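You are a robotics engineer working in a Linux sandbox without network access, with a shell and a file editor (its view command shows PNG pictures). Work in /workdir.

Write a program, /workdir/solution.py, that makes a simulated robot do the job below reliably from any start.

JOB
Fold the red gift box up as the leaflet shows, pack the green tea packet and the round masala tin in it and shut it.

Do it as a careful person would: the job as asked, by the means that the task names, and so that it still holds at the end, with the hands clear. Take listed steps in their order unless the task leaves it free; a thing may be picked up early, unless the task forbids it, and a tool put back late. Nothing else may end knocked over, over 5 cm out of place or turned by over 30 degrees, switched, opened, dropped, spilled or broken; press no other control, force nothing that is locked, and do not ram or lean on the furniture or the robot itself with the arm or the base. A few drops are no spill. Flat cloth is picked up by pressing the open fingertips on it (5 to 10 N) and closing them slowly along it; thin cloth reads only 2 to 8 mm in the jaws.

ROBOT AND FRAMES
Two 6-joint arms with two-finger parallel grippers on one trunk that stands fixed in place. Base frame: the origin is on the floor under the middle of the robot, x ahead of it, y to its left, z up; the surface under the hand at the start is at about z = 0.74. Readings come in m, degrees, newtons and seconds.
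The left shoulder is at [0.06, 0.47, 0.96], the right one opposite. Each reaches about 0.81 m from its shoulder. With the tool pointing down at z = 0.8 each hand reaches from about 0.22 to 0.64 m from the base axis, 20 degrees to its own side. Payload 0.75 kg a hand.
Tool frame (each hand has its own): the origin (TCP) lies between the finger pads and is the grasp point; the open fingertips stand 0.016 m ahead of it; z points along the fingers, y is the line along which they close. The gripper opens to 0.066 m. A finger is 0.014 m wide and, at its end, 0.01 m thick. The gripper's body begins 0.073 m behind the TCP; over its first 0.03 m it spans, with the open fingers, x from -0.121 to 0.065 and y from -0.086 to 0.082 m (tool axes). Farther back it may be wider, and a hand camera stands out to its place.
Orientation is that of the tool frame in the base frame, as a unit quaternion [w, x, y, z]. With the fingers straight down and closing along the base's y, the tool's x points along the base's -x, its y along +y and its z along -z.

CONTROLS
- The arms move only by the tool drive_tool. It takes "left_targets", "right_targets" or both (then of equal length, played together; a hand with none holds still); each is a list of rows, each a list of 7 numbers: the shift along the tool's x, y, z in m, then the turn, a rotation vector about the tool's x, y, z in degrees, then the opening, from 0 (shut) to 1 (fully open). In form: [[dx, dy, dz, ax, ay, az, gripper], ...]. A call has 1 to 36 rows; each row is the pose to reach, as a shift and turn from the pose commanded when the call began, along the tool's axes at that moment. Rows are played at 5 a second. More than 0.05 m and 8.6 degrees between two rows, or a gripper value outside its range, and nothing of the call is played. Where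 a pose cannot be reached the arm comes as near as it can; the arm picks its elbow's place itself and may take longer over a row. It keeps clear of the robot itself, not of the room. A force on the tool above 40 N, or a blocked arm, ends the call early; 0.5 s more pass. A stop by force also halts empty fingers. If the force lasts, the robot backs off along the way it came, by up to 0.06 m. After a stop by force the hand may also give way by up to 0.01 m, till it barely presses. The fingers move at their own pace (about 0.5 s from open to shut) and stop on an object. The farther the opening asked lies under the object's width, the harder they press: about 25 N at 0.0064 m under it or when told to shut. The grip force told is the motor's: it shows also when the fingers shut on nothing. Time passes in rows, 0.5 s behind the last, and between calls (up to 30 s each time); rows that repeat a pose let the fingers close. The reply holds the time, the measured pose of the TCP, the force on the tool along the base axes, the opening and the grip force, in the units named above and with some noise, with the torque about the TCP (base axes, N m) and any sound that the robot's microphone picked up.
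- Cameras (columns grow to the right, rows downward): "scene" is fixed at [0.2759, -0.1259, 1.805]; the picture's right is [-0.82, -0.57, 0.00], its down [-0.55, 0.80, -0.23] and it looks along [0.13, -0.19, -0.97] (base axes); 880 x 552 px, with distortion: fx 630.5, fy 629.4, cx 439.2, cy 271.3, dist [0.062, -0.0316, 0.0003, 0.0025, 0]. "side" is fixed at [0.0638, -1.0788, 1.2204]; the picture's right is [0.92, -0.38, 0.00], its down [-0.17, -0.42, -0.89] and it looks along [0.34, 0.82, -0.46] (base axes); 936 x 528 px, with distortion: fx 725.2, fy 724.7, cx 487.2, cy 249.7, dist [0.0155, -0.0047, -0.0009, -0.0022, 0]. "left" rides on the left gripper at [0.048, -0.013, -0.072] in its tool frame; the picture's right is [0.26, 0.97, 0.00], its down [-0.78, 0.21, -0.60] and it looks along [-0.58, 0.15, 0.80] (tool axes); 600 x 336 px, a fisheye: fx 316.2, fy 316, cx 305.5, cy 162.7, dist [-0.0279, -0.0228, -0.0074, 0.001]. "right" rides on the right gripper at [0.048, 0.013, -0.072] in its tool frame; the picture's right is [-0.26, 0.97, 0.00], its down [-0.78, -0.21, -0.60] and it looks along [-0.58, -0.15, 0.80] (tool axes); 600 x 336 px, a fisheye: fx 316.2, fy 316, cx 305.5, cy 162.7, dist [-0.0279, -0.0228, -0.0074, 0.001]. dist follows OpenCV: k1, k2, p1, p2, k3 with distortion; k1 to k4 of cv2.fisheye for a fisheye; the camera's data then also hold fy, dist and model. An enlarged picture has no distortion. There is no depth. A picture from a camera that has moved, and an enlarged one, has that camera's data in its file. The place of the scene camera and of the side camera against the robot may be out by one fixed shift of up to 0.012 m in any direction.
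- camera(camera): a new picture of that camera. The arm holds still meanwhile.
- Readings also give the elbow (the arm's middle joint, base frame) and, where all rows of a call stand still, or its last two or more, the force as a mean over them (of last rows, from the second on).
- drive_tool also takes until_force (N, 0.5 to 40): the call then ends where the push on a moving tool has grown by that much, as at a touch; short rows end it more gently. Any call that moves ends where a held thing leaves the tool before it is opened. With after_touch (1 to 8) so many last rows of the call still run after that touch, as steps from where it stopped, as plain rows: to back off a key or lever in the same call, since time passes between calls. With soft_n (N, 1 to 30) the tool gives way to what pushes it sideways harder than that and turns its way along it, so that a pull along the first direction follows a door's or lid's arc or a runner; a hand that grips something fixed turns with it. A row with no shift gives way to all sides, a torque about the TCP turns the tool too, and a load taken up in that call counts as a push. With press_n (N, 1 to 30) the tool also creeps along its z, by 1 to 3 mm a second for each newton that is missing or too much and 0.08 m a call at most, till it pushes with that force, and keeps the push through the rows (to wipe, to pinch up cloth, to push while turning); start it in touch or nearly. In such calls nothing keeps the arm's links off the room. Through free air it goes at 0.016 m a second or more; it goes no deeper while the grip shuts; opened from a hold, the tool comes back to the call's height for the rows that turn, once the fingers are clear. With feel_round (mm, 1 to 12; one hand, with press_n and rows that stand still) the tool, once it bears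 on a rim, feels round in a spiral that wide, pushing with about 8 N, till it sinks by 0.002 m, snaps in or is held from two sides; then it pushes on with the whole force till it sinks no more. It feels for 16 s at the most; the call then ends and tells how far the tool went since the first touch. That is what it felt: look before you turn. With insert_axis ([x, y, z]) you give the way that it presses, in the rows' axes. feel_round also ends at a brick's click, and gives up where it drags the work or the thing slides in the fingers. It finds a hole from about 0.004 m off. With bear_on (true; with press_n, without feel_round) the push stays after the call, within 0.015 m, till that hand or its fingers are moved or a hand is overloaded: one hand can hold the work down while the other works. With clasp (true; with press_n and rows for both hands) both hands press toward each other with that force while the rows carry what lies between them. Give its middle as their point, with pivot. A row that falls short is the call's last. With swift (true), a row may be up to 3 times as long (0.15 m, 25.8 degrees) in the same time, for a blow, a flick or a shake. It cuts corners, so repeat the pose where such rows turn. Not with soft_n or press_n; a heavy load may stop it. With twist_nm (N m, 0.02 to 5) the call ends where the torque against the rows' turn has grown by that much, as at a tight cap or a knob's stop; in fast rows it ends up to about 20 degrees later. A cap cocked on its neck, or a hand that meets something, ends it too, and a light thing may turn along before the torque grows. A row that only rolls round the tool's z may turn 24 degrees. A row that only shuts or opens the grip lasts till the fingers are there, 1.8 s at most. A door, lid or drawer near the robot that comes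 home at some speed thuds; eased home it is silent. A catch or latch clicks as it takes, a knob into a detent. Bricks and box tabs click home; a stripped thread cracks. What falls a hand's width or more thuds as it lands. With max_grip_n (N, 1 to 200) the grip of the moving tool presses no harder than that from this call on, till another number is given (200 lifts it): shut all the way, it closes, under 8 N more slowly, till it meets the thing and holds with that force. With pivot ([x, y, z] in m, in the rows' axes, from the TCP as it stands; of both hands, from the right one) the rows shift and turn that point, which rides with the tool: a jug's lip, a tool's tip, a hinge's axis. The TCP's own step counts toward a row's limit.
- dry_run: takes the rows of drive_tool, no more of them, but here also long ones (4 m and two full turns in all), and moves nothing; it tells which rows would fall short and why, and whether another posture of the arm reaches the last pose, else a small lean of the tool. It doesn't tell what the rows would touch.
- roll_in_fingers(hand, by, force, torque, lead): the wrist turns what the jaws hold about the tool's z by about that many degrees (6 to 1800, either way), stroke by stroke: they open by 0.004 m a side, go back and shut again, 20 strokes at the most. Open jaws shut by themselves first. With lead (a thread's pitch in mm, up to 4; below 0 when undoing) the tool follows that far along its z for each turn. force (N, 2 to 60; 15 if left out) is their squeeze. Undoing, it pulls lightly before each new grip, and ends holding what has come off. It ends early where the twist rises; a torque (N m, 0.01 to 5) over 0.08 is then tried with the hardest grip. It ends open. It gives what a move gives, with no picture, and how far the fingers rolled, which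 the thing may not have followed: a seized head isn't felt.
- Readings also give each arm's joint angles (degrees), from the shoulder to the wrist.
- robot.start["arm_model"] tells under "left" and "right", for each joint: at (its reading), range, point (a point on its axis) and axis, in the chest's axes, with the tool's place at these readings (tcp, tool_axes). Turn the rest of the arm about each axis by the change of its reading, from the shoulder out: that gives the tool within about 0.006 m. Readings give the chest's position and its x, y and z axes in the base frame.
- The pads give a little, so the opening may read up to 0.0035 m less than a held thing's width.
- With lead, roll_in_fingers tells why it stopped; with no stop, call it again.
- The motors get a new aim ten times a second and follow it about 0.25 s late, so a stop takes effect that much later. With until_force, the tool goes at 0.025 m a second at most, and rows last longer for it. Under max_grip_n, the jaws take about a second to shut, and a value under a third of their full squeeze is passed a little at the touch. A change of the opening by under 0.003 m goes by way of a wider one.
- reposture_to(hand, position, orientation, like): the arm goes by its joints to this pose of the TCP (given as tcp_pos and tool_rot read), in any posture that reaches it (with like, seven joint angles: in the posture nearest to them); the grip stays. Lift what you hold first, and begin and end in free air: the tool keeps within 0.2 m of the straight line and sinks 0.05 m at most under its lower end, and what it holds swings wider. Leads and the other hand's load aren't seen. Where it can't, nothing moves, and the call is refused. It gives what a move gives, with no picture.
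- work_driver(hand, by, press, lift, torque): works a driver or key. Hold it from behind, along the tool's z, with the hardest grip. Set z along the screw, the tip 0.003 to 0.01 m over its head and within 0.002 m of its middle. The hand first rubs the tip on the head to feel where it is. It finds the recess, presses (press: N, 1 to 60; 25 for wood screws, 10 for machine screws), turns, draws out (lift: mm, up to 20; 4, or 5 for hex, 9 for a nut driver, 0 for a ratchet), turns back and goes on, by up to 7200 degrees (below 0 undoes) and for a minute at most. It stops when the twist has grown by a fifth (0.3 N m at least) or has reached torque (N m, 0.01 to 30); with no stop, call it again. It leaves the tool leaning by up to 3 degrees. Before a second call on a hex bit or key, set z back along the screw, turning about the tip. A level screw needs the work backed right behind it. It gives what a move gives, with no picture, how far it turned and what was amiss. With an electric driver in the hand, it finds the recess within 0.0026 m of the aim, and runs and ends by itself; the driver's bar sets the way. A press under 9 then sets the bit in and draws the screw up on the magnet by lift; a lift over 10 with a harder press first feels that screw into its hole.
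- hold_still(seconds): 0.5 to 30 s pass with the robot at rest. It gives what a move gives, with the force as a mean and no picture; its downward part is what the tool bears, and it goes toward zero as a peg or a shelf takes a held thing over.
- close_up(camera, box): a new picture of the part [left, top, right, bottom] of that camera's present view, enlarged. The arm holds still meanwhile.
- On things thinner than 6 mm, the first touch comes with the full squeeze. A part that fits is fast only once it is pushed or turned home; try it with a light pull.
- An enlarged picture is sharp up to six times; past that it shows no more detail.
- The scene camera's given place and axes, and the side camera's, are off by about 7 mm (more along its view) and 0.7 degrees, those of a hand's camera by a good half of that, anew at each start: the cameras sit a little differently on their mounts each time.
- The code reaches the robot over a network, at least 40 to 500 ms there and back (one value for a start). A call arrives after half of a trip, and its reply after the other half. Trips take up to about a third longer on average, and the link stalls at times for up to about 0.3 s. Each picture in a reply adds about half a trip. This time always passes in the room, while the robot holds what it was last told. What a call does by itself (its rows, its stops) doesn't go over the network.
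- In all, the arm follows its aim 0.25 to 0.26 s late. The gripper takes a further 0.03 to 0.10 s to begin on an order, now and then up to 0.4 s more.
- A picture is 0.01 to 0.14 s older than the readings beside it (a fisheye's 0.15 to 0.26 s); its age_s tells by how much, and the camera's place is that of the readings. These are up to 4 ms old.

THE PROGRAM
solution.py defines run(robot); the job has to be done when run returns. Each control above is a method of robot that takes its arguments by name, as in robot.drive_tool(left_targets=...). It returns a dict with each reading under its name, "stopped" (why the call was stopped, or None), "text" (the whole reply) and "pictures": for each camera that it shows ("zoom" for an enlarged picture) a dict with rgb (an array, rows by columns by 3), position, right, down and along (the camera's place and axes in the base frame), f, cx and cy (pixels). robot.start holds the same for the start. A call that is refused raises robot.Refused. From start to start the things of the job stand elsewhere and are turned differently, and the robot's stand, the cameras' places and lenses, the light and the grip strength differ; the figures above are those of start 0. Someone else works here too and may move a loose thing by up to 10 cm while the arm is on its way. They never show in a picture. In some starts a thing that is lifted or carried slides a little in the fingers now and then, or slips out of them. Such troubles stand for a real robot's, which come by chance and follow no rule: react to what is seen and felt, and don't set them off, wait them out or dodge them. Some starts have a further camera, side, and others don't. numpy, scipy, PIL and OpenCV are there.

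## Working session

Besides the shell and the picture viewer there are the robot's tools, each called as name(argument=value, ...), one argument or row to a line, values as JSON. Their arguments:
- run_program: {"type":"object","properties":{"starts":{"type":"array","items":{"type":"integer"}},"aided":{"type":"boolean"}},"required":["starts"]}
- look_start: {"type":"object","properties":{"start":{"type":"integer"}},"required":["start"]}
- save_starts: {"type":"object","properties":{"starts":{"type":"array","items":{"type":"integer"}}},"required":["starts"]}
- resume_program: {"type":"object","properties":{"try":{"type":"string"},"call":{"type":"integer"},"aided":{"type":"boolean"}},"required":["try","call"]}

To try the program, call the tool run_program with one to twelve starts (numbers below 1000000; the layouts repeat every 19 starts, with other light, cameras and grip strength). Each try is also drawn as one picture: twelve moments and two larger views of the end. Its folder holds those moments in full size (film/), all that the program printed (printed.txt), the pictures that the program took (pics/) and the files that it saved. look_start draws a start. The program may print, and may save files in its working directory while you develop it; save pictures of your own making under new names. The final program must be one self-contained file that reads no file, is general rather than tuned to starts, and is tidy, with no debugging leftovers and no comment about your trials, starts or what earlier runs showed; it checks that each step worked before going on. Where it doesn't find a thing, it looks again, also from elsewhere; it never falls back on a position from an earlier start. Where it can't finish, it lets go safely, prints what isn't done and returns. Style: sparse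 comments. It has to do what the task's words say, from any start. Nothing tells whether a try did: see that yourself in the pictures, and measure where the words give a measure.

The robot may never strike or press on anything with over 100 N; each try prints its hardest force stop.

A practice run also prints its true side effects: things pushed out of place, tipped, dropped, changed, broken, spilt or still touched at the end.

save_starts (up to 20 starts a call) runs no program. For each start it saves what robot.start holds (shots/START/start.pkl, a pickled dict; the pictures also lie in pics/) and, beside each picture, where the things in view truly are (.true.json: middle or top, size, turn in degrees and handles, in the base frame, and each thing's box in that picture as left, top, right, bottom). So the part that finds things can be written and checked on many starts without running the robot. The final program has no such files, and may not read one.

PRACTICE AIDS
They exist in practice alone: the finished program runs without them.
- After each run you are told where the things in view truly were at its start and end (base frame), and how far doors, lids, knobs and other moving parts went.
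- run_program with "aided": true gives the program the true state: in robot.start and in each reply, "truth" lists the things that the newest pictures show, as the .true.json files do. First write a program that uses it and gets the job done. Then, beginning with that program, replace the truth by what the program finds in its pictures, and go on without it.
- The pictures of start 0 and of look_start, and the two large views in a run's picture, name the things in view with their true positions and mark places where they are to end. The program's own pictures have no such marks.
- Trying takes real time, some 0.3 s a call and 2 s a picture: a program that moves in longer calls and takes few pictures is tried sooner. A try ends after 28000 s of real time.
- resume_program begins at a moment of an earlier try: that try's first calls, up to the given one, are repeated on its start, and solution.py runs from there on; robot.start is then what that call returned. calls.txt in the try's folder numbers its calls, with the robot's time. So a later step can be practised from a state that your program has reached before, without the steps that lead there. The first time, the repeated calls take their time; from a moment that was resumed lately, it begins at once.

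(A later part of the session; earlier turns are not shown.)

```bash
cd /workdir; grep -n -A60 "STEP 19" runs/088_start72/log.txt | cut -c1-200 | head -60; awk '$1>=868 && $1<=905' runs/088_start72/trace.txt | cut -c1-220
```

```text
180:STEP 19 fold_tuck call 835 t1617
181-  slide 835 right [ 28. -56.  38.] 0 [   0.389   -0.022 -434.463] [   0.39   -0.16 -450.  ]
182-   glance 839 t1625 339/372 e 0.7 -0.1 0.3  
183-   look 849 t1642 488/568 e -0.0 0.7 0.3  | f90 b86 fe+90 be+90 w+92 o+90 r+90 i+90 fe-90 be-90 w-93 o-90 r-90 i-89
184-  slid off by [-1.1  0.3 -0.5]
185-   glance 853 t1649 264/283 e -0.5 0.7 0.5  
186-   look 863 t1672 589/646 e 0.5 1.7 0.1  | f90 b86 t49 fe+90 be+90 w+92 o+90 r+90 i+90 fe-90 be-90 w-93 o-90 r-90 i-89
187:STEP 19 fold_tuck call 863 t1672
188-STEP 20 shut_lid call 863 t1672
189-   glance 868 t1681 290/318 e 0.2 0.9 0.1  
190-   look 883 t1707 258/457 e 0.5 -29.3 0.9 f-32 l+31 t+12  | f90 b85 l50 t55 fe+90 be+90 w+92 o+90 r+89 i+90 fe-90 be-90 w-93 o-90 r-90 i-89
191-STEP 20 shut_lid call 883 t1707
192-   glance 887 t1723 180/268 e 0.2 -29.3 0.9 f-32 l+32 t+12  
193-   look 902 156/462 NOHOLD
194-   look 902 156/462 NOHOLD
195-   look 913 355/875 NOHOLD
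196-   look 920 149/287 NOHOLD
197-   look 920 149/287 NOHOLD
198-   look 929 t1852 388/616 e -1.3 0.8 0.6 l+36 t+7  | f90 b86 l51 t55 fe+90 be+90 w+92 o+90 r+89 i+90 fe-90 be-90 w-93 o-90 r-90 i-89
199-STEP 20 shut_lid call 929 t1852
200-   glance 934 158/320 NOHOLD
201-  TROUBLE 934 the box has moved ['shut_lid', 'on_lid', 'enter', 'reach', 'glance']
202-   look 938 t1876 335/587 e -1.2 1.0 0.8 l+45 t+76  | f90 b86 l51 t55 fe+90 be+90 w+92 o+90 r+89 i+90 fe-90 be-90 w-93 o-90 r-90 i-89
203-STEP 20 shut_lid call 938 t1876
204-   glance 942 13/284 NOHOLD
205-  TROUBLE 942 the box has moved ['shut_lid', 'on_lid', 'enter', 'reach', 'glance']
206-   look 950 177/421 NOHOLD
207-   look 950 177/421 NOHOLD
208-   look 956 t1915 390/454 e -1.5 0.1 0.2 t+77  | f90 b86 l51 t55 fe+90 be+90 w+92 o+90 r+89 i+90 fe-90 be-90 w-93 o-90 r-90 i-89
209-STEP 20 shut_lid call 956 t1915
210-   glance 960 82/290 NOHOLD
211-  TROUBLE 960 the box has moved ['shut_lid', 'on_lid', 'enter', 'reach', 'glance']
212-   look 967 t1932 448/506 e -1.9 1.2 0.6 t+77  | f90 b86 l51 t55 fe+90 be+90 w+92 o+90 r+89 i+90 fe-90 be-90 w-93 o-90 r-90 i-89
213-STEP 20 shut_lid call 967 t1932
214-  TROUBLE 967 the right hand doesn't reach the box ['shut_lid', 'on_lid', 'enter', 'reach']
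215-   look 971 t1936 473/507 e -1.5 1.1 0.6  | f90 b86 l51 t55 fe+90 be+90 w+92 o+90 r+89 i+90 fe-90 be-90 w-93 o-90 r-90 i-89
216-STEP 20 shut_lid call 971 t1936
217-   glance 975 t1942 276/321 e -0.9 1.3 0.5  
218-  TROUBLE 983 the right hand can't reach [ 0.561 -0.158  0.866] ['shut_lid', 'go', 'move', 'plan']
219-   look 989 t1966 335/510 e -1.5 0.5 0.9 l-7 t+37  | f90 b86 l57 t46 fe+90 be+90 w+92 o+90 r+89 i+90 fe-90 be-90 w-93 o-90 r-90 i-89
220-STEP 20 shut_lid call 989 t1966
221-  TROUBLE 989 the right hand doesn't reach the box ['shut_lid', 'on_lid', 'enter', 'reach']
222-   look 993 t1976 434/591 e -1.8 0.7 0.8 t+33  | f90 b86 l57 t46 fe+90 be+90 w+92 o+90 r+89 i+90 fe-90 be-90 w-93 o-90 r-90 i-89
223-STEP 20 shut_lid call 993 t1976
224-  TROUBLE 993 the right hand doesn't reach the box ['shut_lid', 'on_lid', 'enter', 'reach']
225-HALT
226-END 993 t1976 f90 b86 l57 t46 fe+90 be+90 w+92 o+90 r+89 i+90 fe-90 be-90 w-93 o-90 r-90 i-89
869 1682 r 1 F -1 0 0 w43.0/0 z231.8 b86 t49 be+90 w+92 r+90 i+90 be-90 w-93 o-90 r-90 i-89 [0.384, -0.162] -91.0 
870 1683 r 1 F 10 6 2 w43.0/0 z231.2 b86 t49 be+90 w+92 o+90 r+90 i+90 be-90 w-93 r-90 i-89 [0.384, -0.162] -91.0 
871 1685 r 3 F 10 7 3 w43.0/0 z203.4 b86 t51 be+90 w+92 r+90 i+90 be-90 w-93 o-90 r-90 i-89 [0.384, -0.162] -91.0 
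872 1687 r 9 F 5 2 8 w43.3/0 z168.5 b86 t96 be+90 w+92 r+89 i+90 be-90 w-93 o-90 r-90 i-89 [0.384, -0.162] -91.0 tilt4
873 1688 r 1 F 6 2 12 w43.2/0 z167.9 b86 t97 be+90 w+92 r+89 i+90 be-90 w-93 o-90 r-90 i-89 [0.384, -0.162] -91.0 tilt4
874 1688 r 1 F -1 -2 12 w43.2/0 z168.6 b85 l-3 t97 be+90 w+92 r+89 i+90 be-90 w-93 o-90 r-90 i-89 [0.384, -0.162] -91.0 tilt2
875 1689 r 1 F 4 1 13 w43.2/1 z167.9 b85 l-4 t98 be+90 w+92 r+89 i+90 be-90 w-93 o-90 r-90 i-89 [0.384, -0.162] -91.0 tilt3
876 1693 r 15 F 0 1 3 w24.4/0 z67.8 f90 l79 t62 fe+90 w+92 o+90 r+89 i+90 fe-90 w-93 r-90 i-89 [0.421, -0.166] -98.0 
877 1696 r 12 F 1 1 2 w61.9/0 z48.4 f90 l83 t61 fe+90 w+92 o+90 r+89 i+90 fe-90 w-93 r-90 [0.44, -0.165] -97.0 
878 1701 . 0 F 0 0 2 w61.9/0 z47.4 f90 l83 t62 fe+90 w+92 o+90 r+89 i+90 fe-90 w-93 r-90 [0.44, -0.165] -97.0 
879 1703 r 7 F -1 0 -4 w61.9/0 z112.0 f90 l50 t55 fe+90 w+92 o+90 r+89 i+90 fe-90 w-93 r-90 i-89 [0.444, -0.165] -100.0 
880 1706 r 11 F -5 -8 0 w65.8/0 z139.6 f90 l50 t55 fe+90 w+92 r+89 fe-90 be-90 w-93 o-90 r-90 i-89 [0.444, -0.165] -100.0 
881 1707 . 0 F -4 -8 0 w65.8/0 z139.1 f90 l50 t55 fe+90 w+92 r+89 fe-90 be-90 w-93 o-90 r-90 i-89 [0.444, -0.165] -100.0 
884 1722 r 9 F 4 6 -2 w49.0/0 z155.2 f90 l50 t55 fe+90 w+92 o+90 r+89 i+90 fe-90 w-93 r-90 i-89 [0.444, -0.165] -100.0 
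885 1723 . 0 F 3 6 -2 w49.0/0 z155.3 f90 l50 t55 fe+90 w+92 o+90 r+89 i+90 fe-90 w-93 r-90 i-89 [0.444, -0.165] -100.0 
888 1724 r 1 F 1 0 2 w49.0/0 z152.0 f90 l50 t55 fe+90 w+92 r+89 i+90 fe-90 w-93 o-90 r-90 i-89 [0.444, -0.165] -100.0 
889 1726 r 3 F -5 -5 1 w49.0/0 z130.1 f90 l53 t62 fe+90 w+92 r+89 i+90 fe-90 w-93 o-90 r-90 i-89 [0.457, -0.168] -99.0 
890 1728 r 7 F -5 -4 3 w42.1/0 z111.4 f90 l58 t68 fe+90 w+92 r+89 i+90 fe-90 w-93 r-90 i-89 [0.479, -0.171] -100.0 
891 1728 r 1 F 3 6 -2 w42.1/0 z113.4 f90 l58 t67 fe+90 w+92 r+89 i+90 fe-90 w-93 r-90 i-89 [0.484, -0.173] -100.0 
892 1729 r 1 F -2 -2 1 w42.1/0 z113.9 f90 l58 t67 fe+90 w+92 r+89 i+90 fe-90 w-93 r-90 i-89 [0.484, -0.173] -100.0 
893 1730 r 1 F -2 -5 0 w42.1/0 z110.8 f90 l60 t64 fe+90 w+92 r+89 i+90 fe-90 w-93 r-90 i-89 [0.484, -0.173] -100.0 
894 1733 r 13 F 0 0 1 w24.0/0 z61.9 f90 l73 t59 fe+90 w+92 r+89 i+90 fe-90 w-93 r-90 i-89 [0.505, -0.178] -101.0 
895 1736 r 12 F 1 0 2 w62.0/0 z42.8 f90 l69 t63 fe+90 w+92 r+89 i+90 fe-90 w-93 r-90 i-89 [0.519, -0.179] -101.0 
896 1741 . 0 F 0 0 3 w62.0/0 z41.7 f90 l69 t63 fe+90 w+92 r+89 i+90 fe-90 w-93 r-90 i-89 [0.519, -0.179] -101.0 
897 1743 r 7 F 0 0 -4 w62.0/0 z105.9 f90 l51 t55 fe+90 w+92 r+89 i+90 fe-90 w-93 r-90 i-89 [0.519, -0.179] -101.0 
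898 1747 r 17 F 0 -2 1 w66.2/0 z134.9 f90 l51 t55 fe+90 w+92 r+89 fe-90 w-93 o-90 r-90 i-89 [0.519, -0.179] -101.0 
899 1748 r 4 F -1 -4 0 w66.2/0 z141.8 f90 l51 t55 fe+90 w+92 r+89 fe-90 w-93 o-90 r-90 i-89 [0.519, -0.179] -101.0 
900 1750 . 0 F -1 -5 1 w66.2/0 z141.8 f90 l51 t55 fe+90 w+92 r+89 fe-90 w-93 o-90 r-90 i-89 [0.519, -0.179] -101.0 
903 1762 . 0 F 0 -3 1 w66.2/0 z141.5 f90 l51 t55 fe+90 w+92 r+89 fe-90 w-93 o-90 r-90 i-89 [0.519, -0.179] -101.0 
905 1775 r 4 F -4 -8 2 w66.2/0 z143.8 f90 l51 t55 w+92 r+89 fe-90 be-90 w-93 o-90 r-90 i-89 [0.519, -0.179] -101.0 
```

View /workdir/runs/088_start72/film.png

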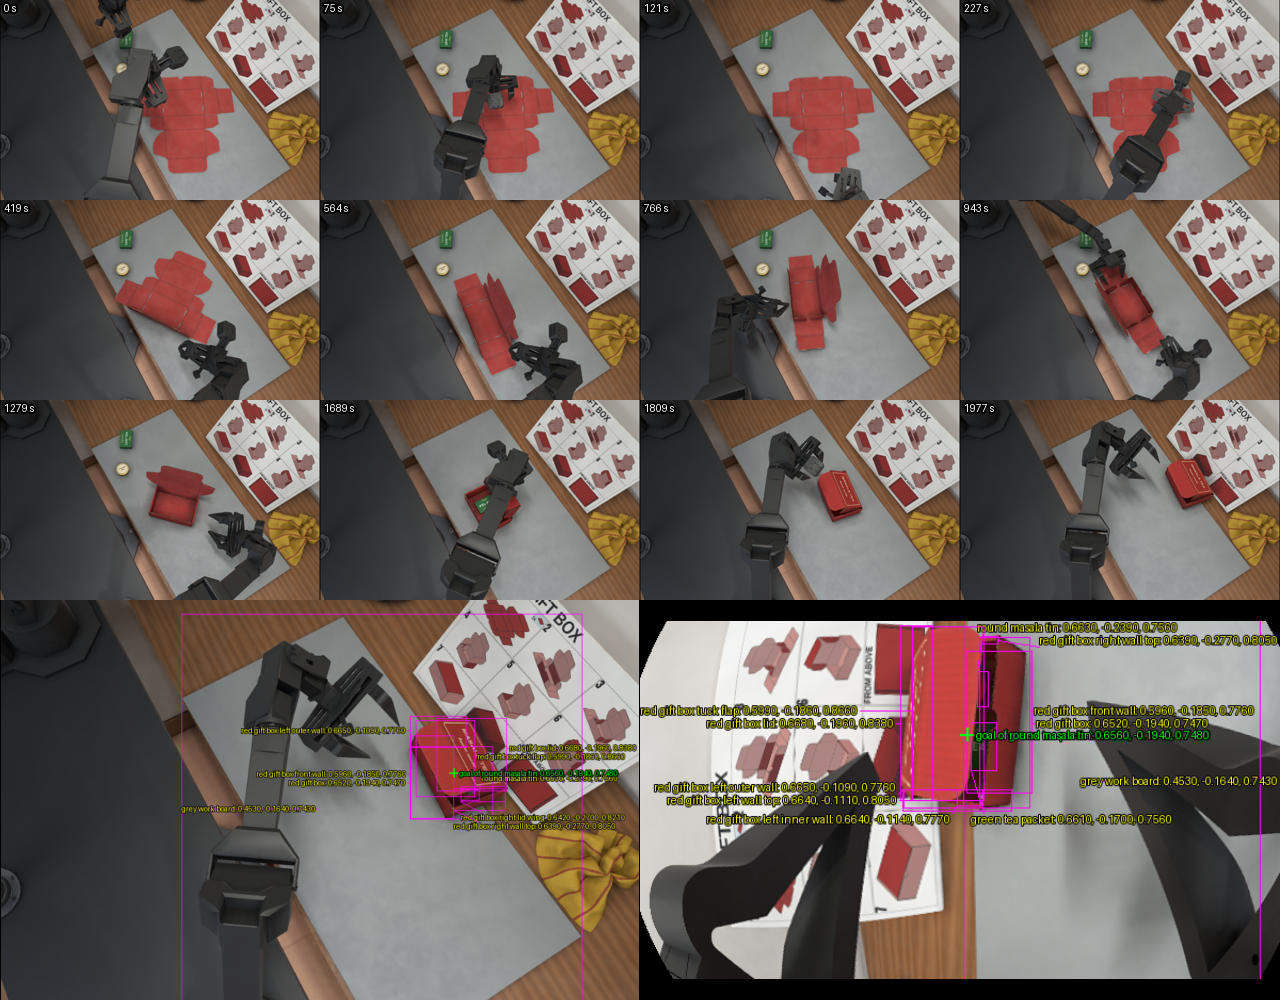

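```bash
cd /workdir; sed -n '/^def lid_offset/,/^def /p;/^def tuck_path/,/^def pick_path/p' src/d_paths.py | cut -c1-240; grep -n "^def " src/d_paths.py | cut -c1-80 | tr '\n' ' '
```

```text
def lid_offset(angles, height):
    """How far the open lid lies behind the back crease at this height."""
    back = angles["back"]
    return 58 * cosd(back) + (height - 58) * cosd(back + angles.get("lid", 0))


def wing_path(s, offset=0):
def tuck_path(sign, back=90, lid=0, start=0):
    def pinch(tuck, opening=0, push=0):
        t = upright(back + lid + tuck)
        return (tuck_crease(back, lid) + 30 * t, aimed(-t, sign * X), opening, -push * upright(back + lid))

    rest = pinch(48, 26)
    return {"enter": [backed(pinch(start, 30), 45), pinch(start, 30)],
            "shut": opened(pinch(start), 15, 0, 0, 0) + [pinch(start, 0, 4)],
            "bend": [pinch(a, 0, 4) for a in np.linspace(start, 88, 10)[1:]],
            "ease": [pinch(a, 0, 2) for a in (78, 68, 58, 48)],
            "leave": opened(rest, 8, 20, 26) + [backed(rest, 45)]}


def shut_path(sign, back=90, lid=0, tuck=47):
    """One finger lies on the lid and the other keeps the tuck bent, till the tuck is inside the front wall."""
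    def fold(tuck, r, gap):
        a = back + lid
        c, m = tuck_crease(back, lid), upright(a + 90)
        finger = c + r * upright(a + tuck) + upright(a + tuck - 90)
        opening = (finger - c) @ m + 1 + gap
        return (finger - m * opening / 2, aimed(-upright(a), sign * X), opening, 0)

    def carry(turn, lean, opening, r):
        a = max(90 + turn, back + lid)
        c = tuck_crease(back, a - back) - r * upright(a) + upright(a - 90)
        return (c + upright(a - lean + 90) * opening / 2, aimed(-upright(a - lean), sign * X), opening, 0)

    down = ((0, 0, 31, 10), (10, 7, 31, 14), (20, 14, 31, 18), (26, 15, 27.5, 21), (32, 16, 24, 24), (38, 17, 24, 25), (48, 19, 24, 26), (58, 21, 24, 27), (70, 23, 24, 28))
    flat = ((72, 38, 28, 27), (74, 56, 42, 26), (76, 76, 62, 25), (83, 83, 62, 25), (90, 90, 62, 25))
    end = carry(*flat[-1])
    return {"enter": [backed(fold(tuck, 40, 12), 35), backed(fold(tuck, 40, 12), 5)],
            "fold": [fold(a, r, gap) for a, r, gap in ((60, 37, 12), (75, 34, 12), (90, 32, 12), (100, 31, 10)) if a > tuck],
            "carry": [carry(*w) for w in down],
            "press": [carry(*w) for w in flat] + pushed(end, 5, 5),
            "leave": [end, raised(end, 60)]}


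def press_lid_path(slope, turn):
    """Open fingertips press the front of a lid that is nearly shut."""
    point = (V(0, -18, 60), aimed(-Z, V(cosd(turn), sind(turn), 0)), 30, 0)
    above = raised(point, 109 * sind(slope) + 8)
    return {"enter": [raised(above, 35), above], "press": pushed(point, 0, 5, 8, 8, 8, 8), "leave": [point, raised(above, 35)]}


def pick_path(name, turn, lean):
5:def raised(point, mm): 9:def backed(point, mm): 13:def opened(point, *openings): 17:def pushed(point, *pushes): 40:def ear_flaps(wall, s): 44:def inner_flap(s): 48:def on_ear(wall, s, angle, ear, opening=0, push=0, skew=30, sign=1): 54:def ear_grip(wall, s, ear, skew=30, sign=1): 66:def ear_grips(wall, s, ear): 70:def end_wall_path(wall, s, angle, ear): 83:def back_ear_path(s, start=-4): 103:def front_ear_path(s, start=-4): 117:def by_side(s, x, z, lean=0, opening=0, push=0, y=-12): 122:def by_corner(s, x, z, lean=35, inward=0, down=0): 127:def side_edge(outer, bend): 131:def raise_side_path(s, outer, bend): 144:def break_rim_path(s, outer, bend): 159:def prop_path(s, offset=20): 165:def roll_side_path(s, outer, bend): 181:def press_side_path(s): 188:def pin_path(s, tilt=40, bearing=0, sign=1): 197:def clamp_path(s, tilt=50, sign=1): 205:def holds(s, angles): 212:def lifted_ears(angles): 216:def has_handle(angles): 220:def handle_paths(angles, back): 236:def lid_offset(angles, height): 242:def wing_path(s, offset=0): 257:def upright(angle): 261:def tuck_crease(back, lid): 265:def tuck_path(sign, back=90, lid=0, start=0): 278:def shut_path(sign, back=90, lid=0, tuck=47): 302:def press_lid_path(slope, turn): 309:def pick_path(name, turn, lean): 316:def rake_path(extent, length, lean): 326:def berth(name, s): 331:def pack_path(name, middle): 337:def nudge_path(s, x, y): 344:def key_poses(path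): 
```

```bash
cd /workdir; for d in runs/08[5-8]_*; do n=$(grep -m1 "STEP 20" $d/log.txt | awk '{print $5}'); [ -z "$n" ] && continue; echo == $d $(grep -A2 -m1 "STEP 20" $d/log.txt | grep glance); awk -v n=$n '$1>=n+8 && $1<=n+16 && $3=="r" && $4>=7' $d/trace.txt | sed -E 's/ (f90|fe[+-]|be[+-]|o[+-]|r[+-]|i[+-])[0-9]*//g' | head -3| cut -c1-150; done
```

```text
== runs/085_start38 glance 1042 t2365 195/229 e 0.3 -1.7 0.0
1048 2375 r 9 F 1 0 5 w41.9/0 z168.4 b85 t94 w+91 w-94 [0.405, -0.179] -91.0 tilt1
1051 2381 r 15 F 0 1 2 w24.5/2 z72.1 l78 t105 w+91 w-94 [0.417, -0.18] -92.0 
1052 2384 r 12 F 3 0 4 w62.4/1 z56.5 l97 t82 w+91 w-94 [0.41, -0.181] -89.0 
== runs/085_start40 glance 856 t1638 466/493 e -0.1 -1.4 -0.9
860 1645 r 9 F 1 0 4 w41.9/0 z162.8 b85 t99 w+93 w-93 [0.395, -0.158] -90.0 tilt1
862 1650 r 15 F 1 1 3 w24.5/1 z71.2 l78 t96 w+93 w-93 [0.412, -0.161] -91.0 
863 1652 r 12 F 1 0 5 w62.5/0 z56.1 l97 t82 w+92 w-93 [0.404, -0.161] -88.0 
== runs/085_start41 glance 896 t1737 460/492 e 0.8 0.7 0.3
901 1745 r 9 F 0 0 5 w41.7/0 z168.7 b85 t97 w+93 w-92 [0.39, -0.15] -97.0 tilt1
904 1751 r 15 F 0 0 2 w27.4/3 z65.0 l78 t117 w+93 w-92 [0.398, -0.155] -97.0 
905 1754 r 12 F 1 0 8 w62.4/1 z59.1 l97 t82 w+93 w-92 [0.39, -0.153] -93.0 
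== runs/085_start43 glance 809 t1906 189/200 e 0.5 -0.8 0.3
813 1914 r 9 F 1 -1 5 w43.2/0 z167.8 b86 t97 w+92 w-95 [0.393, -0.139] -99.0 tilt1
815 1919 r 15 F 1 2 2 w24.5/3 z67.5 l77 t120 w+92 w-95 [0.398, -0.142] -100.0 
816 1923 r 12 F 1 1 9 w62.2/0 z57.5 l96 t83 w+92 w-95 [0.396, -0.141] -96.0 
== runs/085_start46 glance 893 t1926 450/475 e -0.9 -1.1 -0.1
898 1937 r 15 F 0 2 4 w24.6/3 z70.0 l76 t123 w+93 w-92 [0.394, -0.163] -92.0 
899 1940 r 12 F 0 -1 6 w62.2/0 z56.0 l97 t82 w+93 w-92 [0.387, -0.165] -90.0 
901 1947 r 7 F 0 0 -5 w61.5/0 z117.3 l97 t82 w+93 w-92 [0.387, -0.165] -90.0 
== runs/085_start52 glance 914 t1908 471/495 e 0.1 0.2 -0.6 r-+3
921 1920 r 15 F -1 -2 3 w24.4/1 z74.6 l80 t95 w+94 w-93 [0.404, -0.167] -98.0 
922 1923 r 12 F 3 1 6 w62.4/0 z56.6 l97 t82 w+94 w-93 [0.397, -0.167] -96.0 
924 1930 r 7 F 0 -1 -5 w62.3/0 z118.0 l97 t82 w+94 w-93 [0.397, -0.167] -96.0 
== runs/085_start54 glance 830 t1859 414/438 e -0.3 -0.1 0.3
836 1870 r 9 F 0 0 4 w41.4/0 z161.2 b85 t103 w+93 w-92 [0.385, -0.162] -91.0 tilt1
839 1877 r 15 F 1 0 4 w24.6/2 z73.2 l79 t96 w+93 w-92 [0.401, -0.159] -92.0 
840 1880 r 12 F 2 0 5 w62.0/0 z55.3 l97 t82 w+93 w-92 [0.393, -0.159] -90.0 
== runs/085_start56 glance 887 t2201 422/468 e -0.1 -0.9 0.2
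893 2213 r 9 F -1 0 4 w42.7/0 z163.6 b85 t98 w+94 w-91 [0.386, -0.139] -98.0 
897 2221 r 15 F 0 0 3 w24.2/1 z75.2 l78 t106 w+94 w-91 [0.398, -0.144] -97.0 
898 2224 r 12 F 0 -1 4 w61.9/0 z55.6 l97 t82 w+94 w-91 [0.396, -0.145] -96.0 
== runs/088_start51 glance 823 t1659 156/184 e -0.4 -0.8 0.4
829 1667 r 9 F 1 1 6 w42.4/0 z165.8 b86 t95 w+93 w-90 [0.401, -0.161] -91.0 tilt1
833 1674 r 15 F 0 1 3 w23.9/2 z78.5 l75 t120 w+93 w-90 [0.41, -0.165] -92.0 
834 1677 r 12 F 1 0 6 w62.4/1 z55.2 l96 t84 w+93 w-90 [0.402, -0.165] -89.0 
== runs/088_start58 glance 795 t1634 434/470 e -0.7 0.8 -0.1
799 1641 r 9 F 1 0 5 w42.9/0 z169.2 b85 t93 w+91 w-94 [0.38, -0.158] -100.0 tilt1
802 1646 r 15 F 1 1 2 w24.5/2 z76.4 l79 t103 w+91 w-94 [0.396, -0.168] -101.0 
803 1649 r 12 F 1 0 8 w62.7/0 z56.9 l97 t82 w+91 w-94 [0.396, -0.169] -99.0 
== runs/088_start63 glance 794 t1680 188/211 e 0.2 1.1 0.6
799 1691 r 15 F 1 1 4 w23.9/2 z74.0 l79 t102 w+94 w-94 [0.394, -0.165] -93.0 
800 1694 r 12 F 1 0 6 w62.2/1 z57.4 l97 t82 w+94 w-94 [0.39, -0.166] -91.0 
802 1701 r 7 F 0 0 -4 w62.2/0 z116.9 l97 t82 w+94 w-94 [0.39, -0.166] -91.0 
== runs/088_start72 glance 868 t1681 290/318 e 0.2 0.9 0.1
872 1687 r 9 F 5 2 8 w43.3/0 z168.5 b86 t96 w+92 w-93 [0.384, -0.162] -91.0 tilt4
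876 1693 r 15 F 0 1 3 w24.4/0 z67.8 l79 t62 w+92 w-93 [0.421, -0.166] -98.0 
877 1696 r 12 F 1 1 2 w61.9/0 z48.4 l83 t61 w+92 w-93 [0.44, -0.165] -97.0 
```

```bash
cd /workdir; sed -n '/^STEP 1 /,$p' runs/088_start67/log.txt | cut -c1-170 | head -70; cat mockA.txt
```

```text
STEP 1 clear_place call 64 t121
   thing 66 mas 480 0 score 0.79 err [-0.3  0.2  0. ]
   thing 67 mas 24 0 score 0.96 err [-1.2  0.7  0. ]
   thing 69 tea 480 0 score 0.96 err [-0.3 -1.8  0.5]
   thing 70 tea 24 0 score 1.00 err [-1.5 -0.3 -0.5]
   thing 75 mas 42 0 score 0.93 err [1.3 3.2 0. ]
  TROUBLE 82 the round masala tin is not in the hand ['clear_place', 'set_aside', 'pick', 'check_load']
   look 86 t170 490/503 e 0.1 -0.2 0.0  | 
STEP 1 clear_place call 86 t170
   thing 92 mas 480 0 score 0.80 err [ 0.6 -0.2  0. ]
   thing 93 mas 24 0 score 0.96 err [-0.9  1.   0. ]
STEP 2 get_ready left call 93 t185
 calib left 28 {'left', 'right'} [-0.2  0.3  0.1  0.2 -1.7 -0.4] [3.9 2.3 0.1]
STEP 2 get_ready left call 137 t268
STEP 3 make_handle call 137 t268
   thing 138 tea 120 0 score 0.97 err [-0.7 -1.5  0.4]
   thing 138 mas 120 0 score 0.80 err [-0.4  0.1  0. ]
  slide 138 right [-175.    0.    4.] 0 [   0.307   -0.188 -158.196] [   0.3     -0.2   -158.196]
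   glance 142 t296 215/218 e -0.5 -0.2 0.1  
   look 152 t308 441/445 e 0.1 -0.9 0.4  | 
  slid off by [-2.3  0.2 -0.6]
   glance 156 t315 259/266 e -0.5 -1.1 0.4  
   look 174 t348 361/375 e -0.1 -1.3 0.1  | 
STEP 3 make_handle call 174 t348
   glance 180 t364 250/256 e -0.1 -1.9 0.1  
   look 199 t399 353/364 e 0.4 -0.2 -0.3  | 
STEP 3 make_handle call 199 t399
   glance 205 t416 248/254 e 0.2 -0.8 -0.2  
   look 225 t452 347/364 e -0.5 -1.0 0.3  | 
STEP 3 make_handle call 225 t452
   glance 231 t468 242/247 e -0.4 -1.3 0.3  
   look 251 t504 340/355 e -0.5 -0.3 -0.1  | 
STEP 3 make_handle call 251 t504
   glance 257 t522 236/243 e -0.5 -0.6 -0.1  
   look 274 t555 339/343 e -0.7 -0.7 0.2  | 
STEP 3 make_handle call 274 t555
   glance 280 t574 234/237 e -0.4 -1.2 0.2  
   look 302 t610 346/366 e -0.6 -0.6 -0.1  | 
STEP 3 make_handle call 302 t610
   glance 308 t629 223/226 e -0.6 -0.7 -0.1  
   look 328 t663 341/363 e -0.4 -1.4 0.1  | 
STEP 3 make_handle call 328 t663
   thing 329 tea 120 0 score 0.96 err [-0.6 -1.4  0.4]
   thing 329 mas 120 0 score 0.79 err [-0.6 -0.1  0. ]
  slide 329 right [-175.    0.    4.] 0 [   0.269   -0.218 -170.197] [   0.285   -0.22  -170.197]
   glance 334 t682 183/198 e -0.5 -1.1 0.1  
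   look 344 t695 465/500 e 0.1 -0.6 0.4  | 
  slid off by [-0.2  3.1 -0.7]
   glance 348 t701 228/235 e -0.2 -1.3 0.4  
   look 370 t736 359/377 e -0.0 -0.8 0.1  | 
STEP 3 make_handle call 370 t736
   glance 376 t752 211/220 e -0.1 -1.1 0.1  
   look 396 t787 350/366 e -0.3 -1.6 0.5  | 
STEP 3 make_handle call 396 t787
   glance 402 t804 200/207 e -0.5 -1.4 0.5  
   look 424 t839 347/365 e 0.1 -1.1 -0.1  | fe-2
END 425 t844 fe-2
LAYOUT 2
```

```bash
cd /workdir; awk '$1>=72 && $1<=84' runs/088_start67/trace.txt | cut -c1-120;  awk '$1>=160 && $1<=235' runs/088_start67/trace.txt | cut -c1-120; sed -n 1,46p src/d_paths.py
```

```text
72 152 l 14 F -6 7 0 w65.8/0 z87.4  [0.303, -0.187] -158.0 
73 153 l 3 F -6 7 0 w65.8/0 z66.0  [0.303, -0.187] -158.0 
74 155 . 0 F 1 0 0 w66.1/0 z254.5  [0.303, -0.187] -158.0 
76 156 l 3 F 0 0 2 w65.8/0 z25.7  [0.303, -0.187] -158.0 
77 157 l 1 F -7 7 1 w65.8/0 z21.3  [0.303, -0.187] -158.0 
78 158 l 1 F 0 -2 -3 w65.8/0 z21.8  [0.303, -0.187] -158.0 
79 158 l 1 F 7 -7 -3 w65.8/0 z23.8  [0.303, -0.187] -158.0 
80 160 l 4 F -1 2 2 w65.8/0 z4.1  [0.303, -0.187] -158.0 
81 164 l 7 F -3 4 2 w0.0/2 z2.7  [0.303, -0.187] -158.0 
82 166 l 6 F -1 -1 -5 w0.0/2 z84.4  [0.303, -0.187] -158.0 
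83 169 r 11 F -5 1 -1 w66.1/0 z229.9  [0.303, -0.187] -158.0 
84 170 . 0 F -4 1 0 w66.1/0 z230.0  [0.303, -0.187] -158.0 
160 320 r 5 F -7 -6 23 w64.8/0 z0.7  [0.295, -0.199] -159.0 
161 320 r 1 F 1 2 12 w65.4/0 z0.5  [0.295, -0.199] -159.0 
162 321 r 1 F 4 4 15 w65.5/0 z0.3  [0.295, -0.199] -159.0 
163 322 r 1 F 4 4 18 w65.5/0 z0.2  [0.295, -0.199] -159.0 
164 323 r 1 F 5 4 19 w65.5/0 z0.2  [0.295, -0.199] -159.0 
165 329 r 4 F 3 4 19 w59.3/8 z0.1  [0.297, -0.198] -159.0 
166 331 r 8 F 2 2 14 w40.9/0 z19.2  [0.294, -0.2] -160.0 
167 333 . 0 F 2 0 13 w40.4/0 z19.2  [0.294, -0.2] -160.0 
168 336 r 7 F 1 4 -5 w65.4/0 z68.4  [0.294, -0.2] -160.0 
169 340 r 14 F -3 -2 0 w65.4/0 z68.2  [0.294, -0.2] -160.0 
170 343 r 15 F -5 -4 0 w65.4/0 z70.2  [0.294, -0.2] -160.0 
171 346 r 13 F -7 -4 -1 w65.4/0 z145.3  [0.294, -0.2] -160.0 
172 348 . 0 F -8 -3 0 w65.4/0 z145.2  [0.294, -0.2] -160.0 
175 357 r 15 F -1 -1 2 w65.4/0 z93.3  [0.294, -0.2] -160.0 
176 361 r 14 F 1 0 2 w65.4/0 z58.6  [0.294, -0.2] -160.0 
177 363 r 9 F 1 1 2 w65.4/0 z46.1  [0.294, -0.2] -160.0 
178 364 . 0 F 1 1 2 w65.4/0 z45.6  [0.294, -0.2] -160.0 
181 366 r 1 F -4 -6 2 w65.4/0 z46.4  [0.294, -0.2] -160.0 
182 367 r 2 F -5 -5 3 w65.4/0 z7.9  [0.294, -0.2] -160.0 
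183 368 r 1 F 4 5 -2 w65.4/0 z8.0  [0.294, -0.2] -160.0 
184 368 r 1 F 4 5 -3 w65.4/0 z7.9  [0.294, -0.2] -160.0 
185 370 r 5 F -3 -2 25 w64.3/0 z0.7  [0.294, -0.2] -160.0 
186 371 r 1 F 1 3 12 w65.2/0 z0.7  [0.294, -0.2] -160.0 
187 372 r 1 F 3 4 16 w65.3/0 z0.2  [0.294, -0.2] -160.0 
188 373 r 1 F 1 2 18 w65.3/0 z0.2  [0.294, -0.2] -160.0 
189 373 r 1 F 3 3 20 w65.3/0 z0.2  [0.294, -0.2] -160.0 
190 380 r 4 F 2 2 21 w59.6/8 z0.2  [0.296, -0.199] -160.0 
191 383 r 7 F 5 1 15 w44.4/0 z20.5  [0.291, -0.202] -161.0 
192 385 . 0 F 3 2 13 w40.2/0 z19.2  [0.292, -0.202] -161.0 
193 387 r 7 F 3 5 -4 w66.0/0 z67.3  [0.291, -0.202] -161.0 
194 391 r 15 F -3 -5 2 w66.0/0 z67.3  [0.291, -0.202] -161.0 
195 395 r 15 F -5 -3 1 w66.0/0 z71.8  [0.291, -0.202] -161.0 
196 398 r 12 F -8 -2 0 w66.0/0 z144.6  [0.291, -0.202] -161.0 
197 399 . 0 F -8 -3 0 w66.0/0 z144.7  [0.291, -0.202] -161.0 
200 409 r 15 F -1 -2 2 w66.0/0 z93.2  [0.291, -0.202] -161.0 
201 413 r 14 F -1 -1 2 w66.0/0 z60.3  [0.291, -0.202] -161.0 
202 415 r 9 F 1 2 2 w66.0/0 z44.9  [0.291, -0.202] -161.0 
203 416 . 0 F -2 -2 1 w66.0/0 z44.7  [0.291, -0.202] -161.0 
206 418 r 1 F -2 -3 1 w66.0/0 z45.3  [0.291, -0.202] -161.0 
207 419 r 2 F -5 -6 3 w66.0/0 z9.3  [0.291, -0.202] -161.0 
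208 420 r 1 F -5 -5 2 w66.0/0 z8.3  [0.291, -0.202] -161.0 
209 421 r 1 F -4 -4 2 w66.0/0 z8.2  [0.291, -0.202] -161.0 
210 422 r 1 F 5 6 -3 w66.0/0 z7.2  [0.291, -0.202] -161.0 
211 423 r 5 F -3 -2 25 w64.6/0 z0.7  [0.291, -0.202] -161.0 
212 424 r 1 F 0 0 14 w65.0/0 z0.8  [0.291, -0.202] -161.0 
213 425 r 1 F 1 0 17 w65.3/0 z0.2  [0.291, -0.202] -161.0 
214 426 r 1 F 1 1 19 w65.4/0 z0.2  [0.29, -0.203] -161.0 
215 426 r 1 F 3 2 20 w65.4/0 z0.1  [0.29, -0.203] -161.0 
216 433 r 4 F 1 1 19 w60.5/8 z0.2  [0.292, -0.202] -161.0 
217 435 r 7 F 3 0 18 w45.0/0 z20.7  [0.287, -0.204] -163.0 
218 438 . 0 F 1 0 13 w40.7/0 z19.5  [0.287, -0.204] -163.0 
219 440 r 7 F 1 5 -4 w65.8/0 z64.7  [0.287, -0.205] -163.0 
220 444 r 15 F -3 -4 2 w65.8/0 z67.0  [0.287, -0.205] -163.0 
221 447 r 15 F -5 -4 0 w65.8/0 z72.7  [0.287, -0.205] -163.0 
222 450 r 12 F -7 -3 -1 w65.8/0 z143.4  [0.287, -0.205] -163.0 
223 452 . 0 F -8 -2 -1 w65.8/0 z144.3  [0.287, -0.205] -163.0 
226 461 r 15 F 0 0 2 w65.8/0 z94.2  [0.287, -0.205] -163.0 
227 464 r 14 F 1 1 2 w65.8/0 z59.9  [0.287, -0.205] -163.0 
228 467 r 9 F -1 -1 2 w65.8/0 z44.1  [0.287, -0.205] -163.0 
229 468 . 0 F 0 -1 1 w65.8/0 z44.0  [0.287, -0.205] -163.0 
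232 470 r 1 F -2 0 2 w65.8/0 z43.6  [0.287, -0.205] -163.0 
233 471 r 1 F 5 7 -2 w65.8/0 z45.3  [0.287, -0.205] -163.0 
234 472 r 2 F -5 -5 2 w65.8/0 z9.9  [0.287, -0.205] -163.0 
235 473 r 1 F 0 1 2 w65.8/0 z8.3  [0.287, -0.205] -163.0 


# Waypoints are (place in mm, orientation, opening in mm, push in N) in the box's frame. s = 1 is its right side.

def raised(point, mm):
    return (point[0] + mm * Z, *point[1:3], 0)


def backed(point, mm):
    return (point[0] - mm * point[1][:, 2], *point[1:3], 0)


def opened(point, *openings):
    return [(*point[:2], g, point[3]) for g in openings]


def pushed(point, *pushes):
    return [(*point[:3], n) for n in pushes]


class Flap:
    """A flat flap to raise: one fingertip pins the card behind its crease, the other hooks its edge, and the tool leans."""

    def __init__(self, hinge, out, length, tool_x, lean=48):
        self.hinge, self.out, self.length, self.lean = V(*hinge, 2), out, length, lean
        self.axis, self.R = np.cross(out, Z), aimed(-Z, tool_x)

    def pose(self, inset, lean, width, push=0, up=0, grip=None):
        S = rot(self.axis, lean)
        return (self.hinge - self.out * (inset + 10) + S @ self.out * (width / 2 + 10) + up * Z, S @ self.R, width if grip is None else grip, push)

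    def path(self):
        return [self.pose(5, 0, 66, up=45)] + [self.pose(5, lean, 66 - lean / 3) for lean in np.linspace(0, self.lean + 1, 5)] + [self.pose(12, self.lean, 54)]


END = {"front": -1, "back": 1}
LIFTED = 26


def ear_flaps(wall, s):
    return [Flap((s * 83.3, END[wall] * 79), s * X, 52, sign * END[wall] * Y) for sign in (-1, 1)]


def inner_flap(s):
    return Flap((s * 148.7, 0), s * X, 56.6, Y, 38)
```

View /workdir/runs/088_start67/film.png

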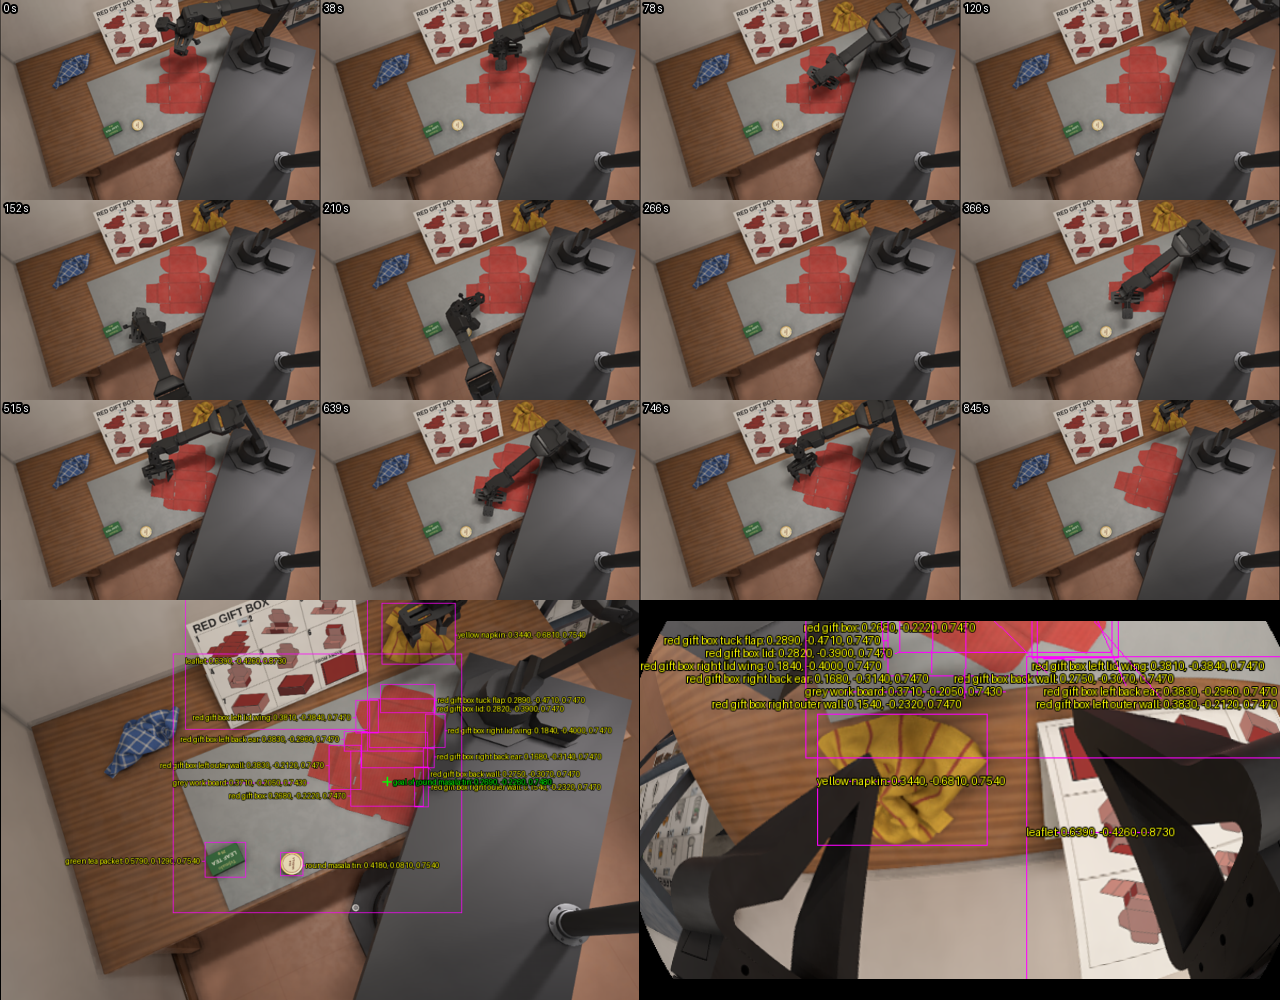

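```bash
cd /workdir; awk '$1>=349 && $1<=364' runs/088_start67/trace.txt | cut -c1-120; echo; for d in 088_start58 088_start63 088_start57 088_start68; do n=$(grep -m1 "STEP 3" runs/$d/log.txt | awk '{print $5}'); echo $d; awk -v n=$n '$1>=n+8 && $1<=n+70 && $3=="r" && ($7>14 || p>14) {print} {p=$7}' runs/$d/trace.txt | cut -c1-100 | head -22; done
```

```text
349 703 r 1 F -4 -2 2 w66.2/0 z48.0  [0.282, -0.216] -171.0 
350 704 r 1 F 0 2 2 w66.2/0 z46.4  [0.282, -0.216] -171.0 
351 704 r 1 F -2 -1 2 w66.2/0 z44.6  [0.282, -0.216] -171.0 
352 705 r 1 F 1 0 -3 w66.2/0 z46.9  [0.282, -0.216] -171.0 
353 706 r 2 F -3 -3 2 w66.2/0 z9.8  [0.282, -0.216] -171.0 
354 707 r 1 F 2 0 3 w66.2/0 z7.3  [0.282, -0.216] -171.0 
355 708 r 1 F -4 -6 2 w66.2/0 z7.6  [0.282, -0.216] -171.0 
356 709 r 1 F 4 6 -3 w66.2/0 z7.6  [0.282, -0.216] -171.0 
357 710 r 5 F -2 0 25 w64.8/0 z0.4  [0.282, -0.216] -171.0 
358 711 r 1 F 1 3 13 w65.6/0 z0.4  [0.282, -0.216] -171.0 
359 712 r 1 F 2 1 17 w65.6/0 z0.3  [0.282, -0.216] -171.0 
360 713 r 1 F 4 3 20 w65.6/0 z0.2  [0.282, -0.216] -171.0 
361 719 r 4 F 3 2 20 w60.4/8 z0.2  [0.285, -0.216] -171.0 
362 721 r 7 F 3 4 14 w40.9/0 z19.4  [0.279, -0.217] -172.0 
363 723 . 0 F 5 3 14 w40.9/0 z19.4  [0.279, -0.217] -172.0 
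364 725 r 7 F 2 4 -4 w65.7/0 z66.5  [0.277, -0.218] -172.0 

088_start58
088_start63
088_start57
088_start68
```

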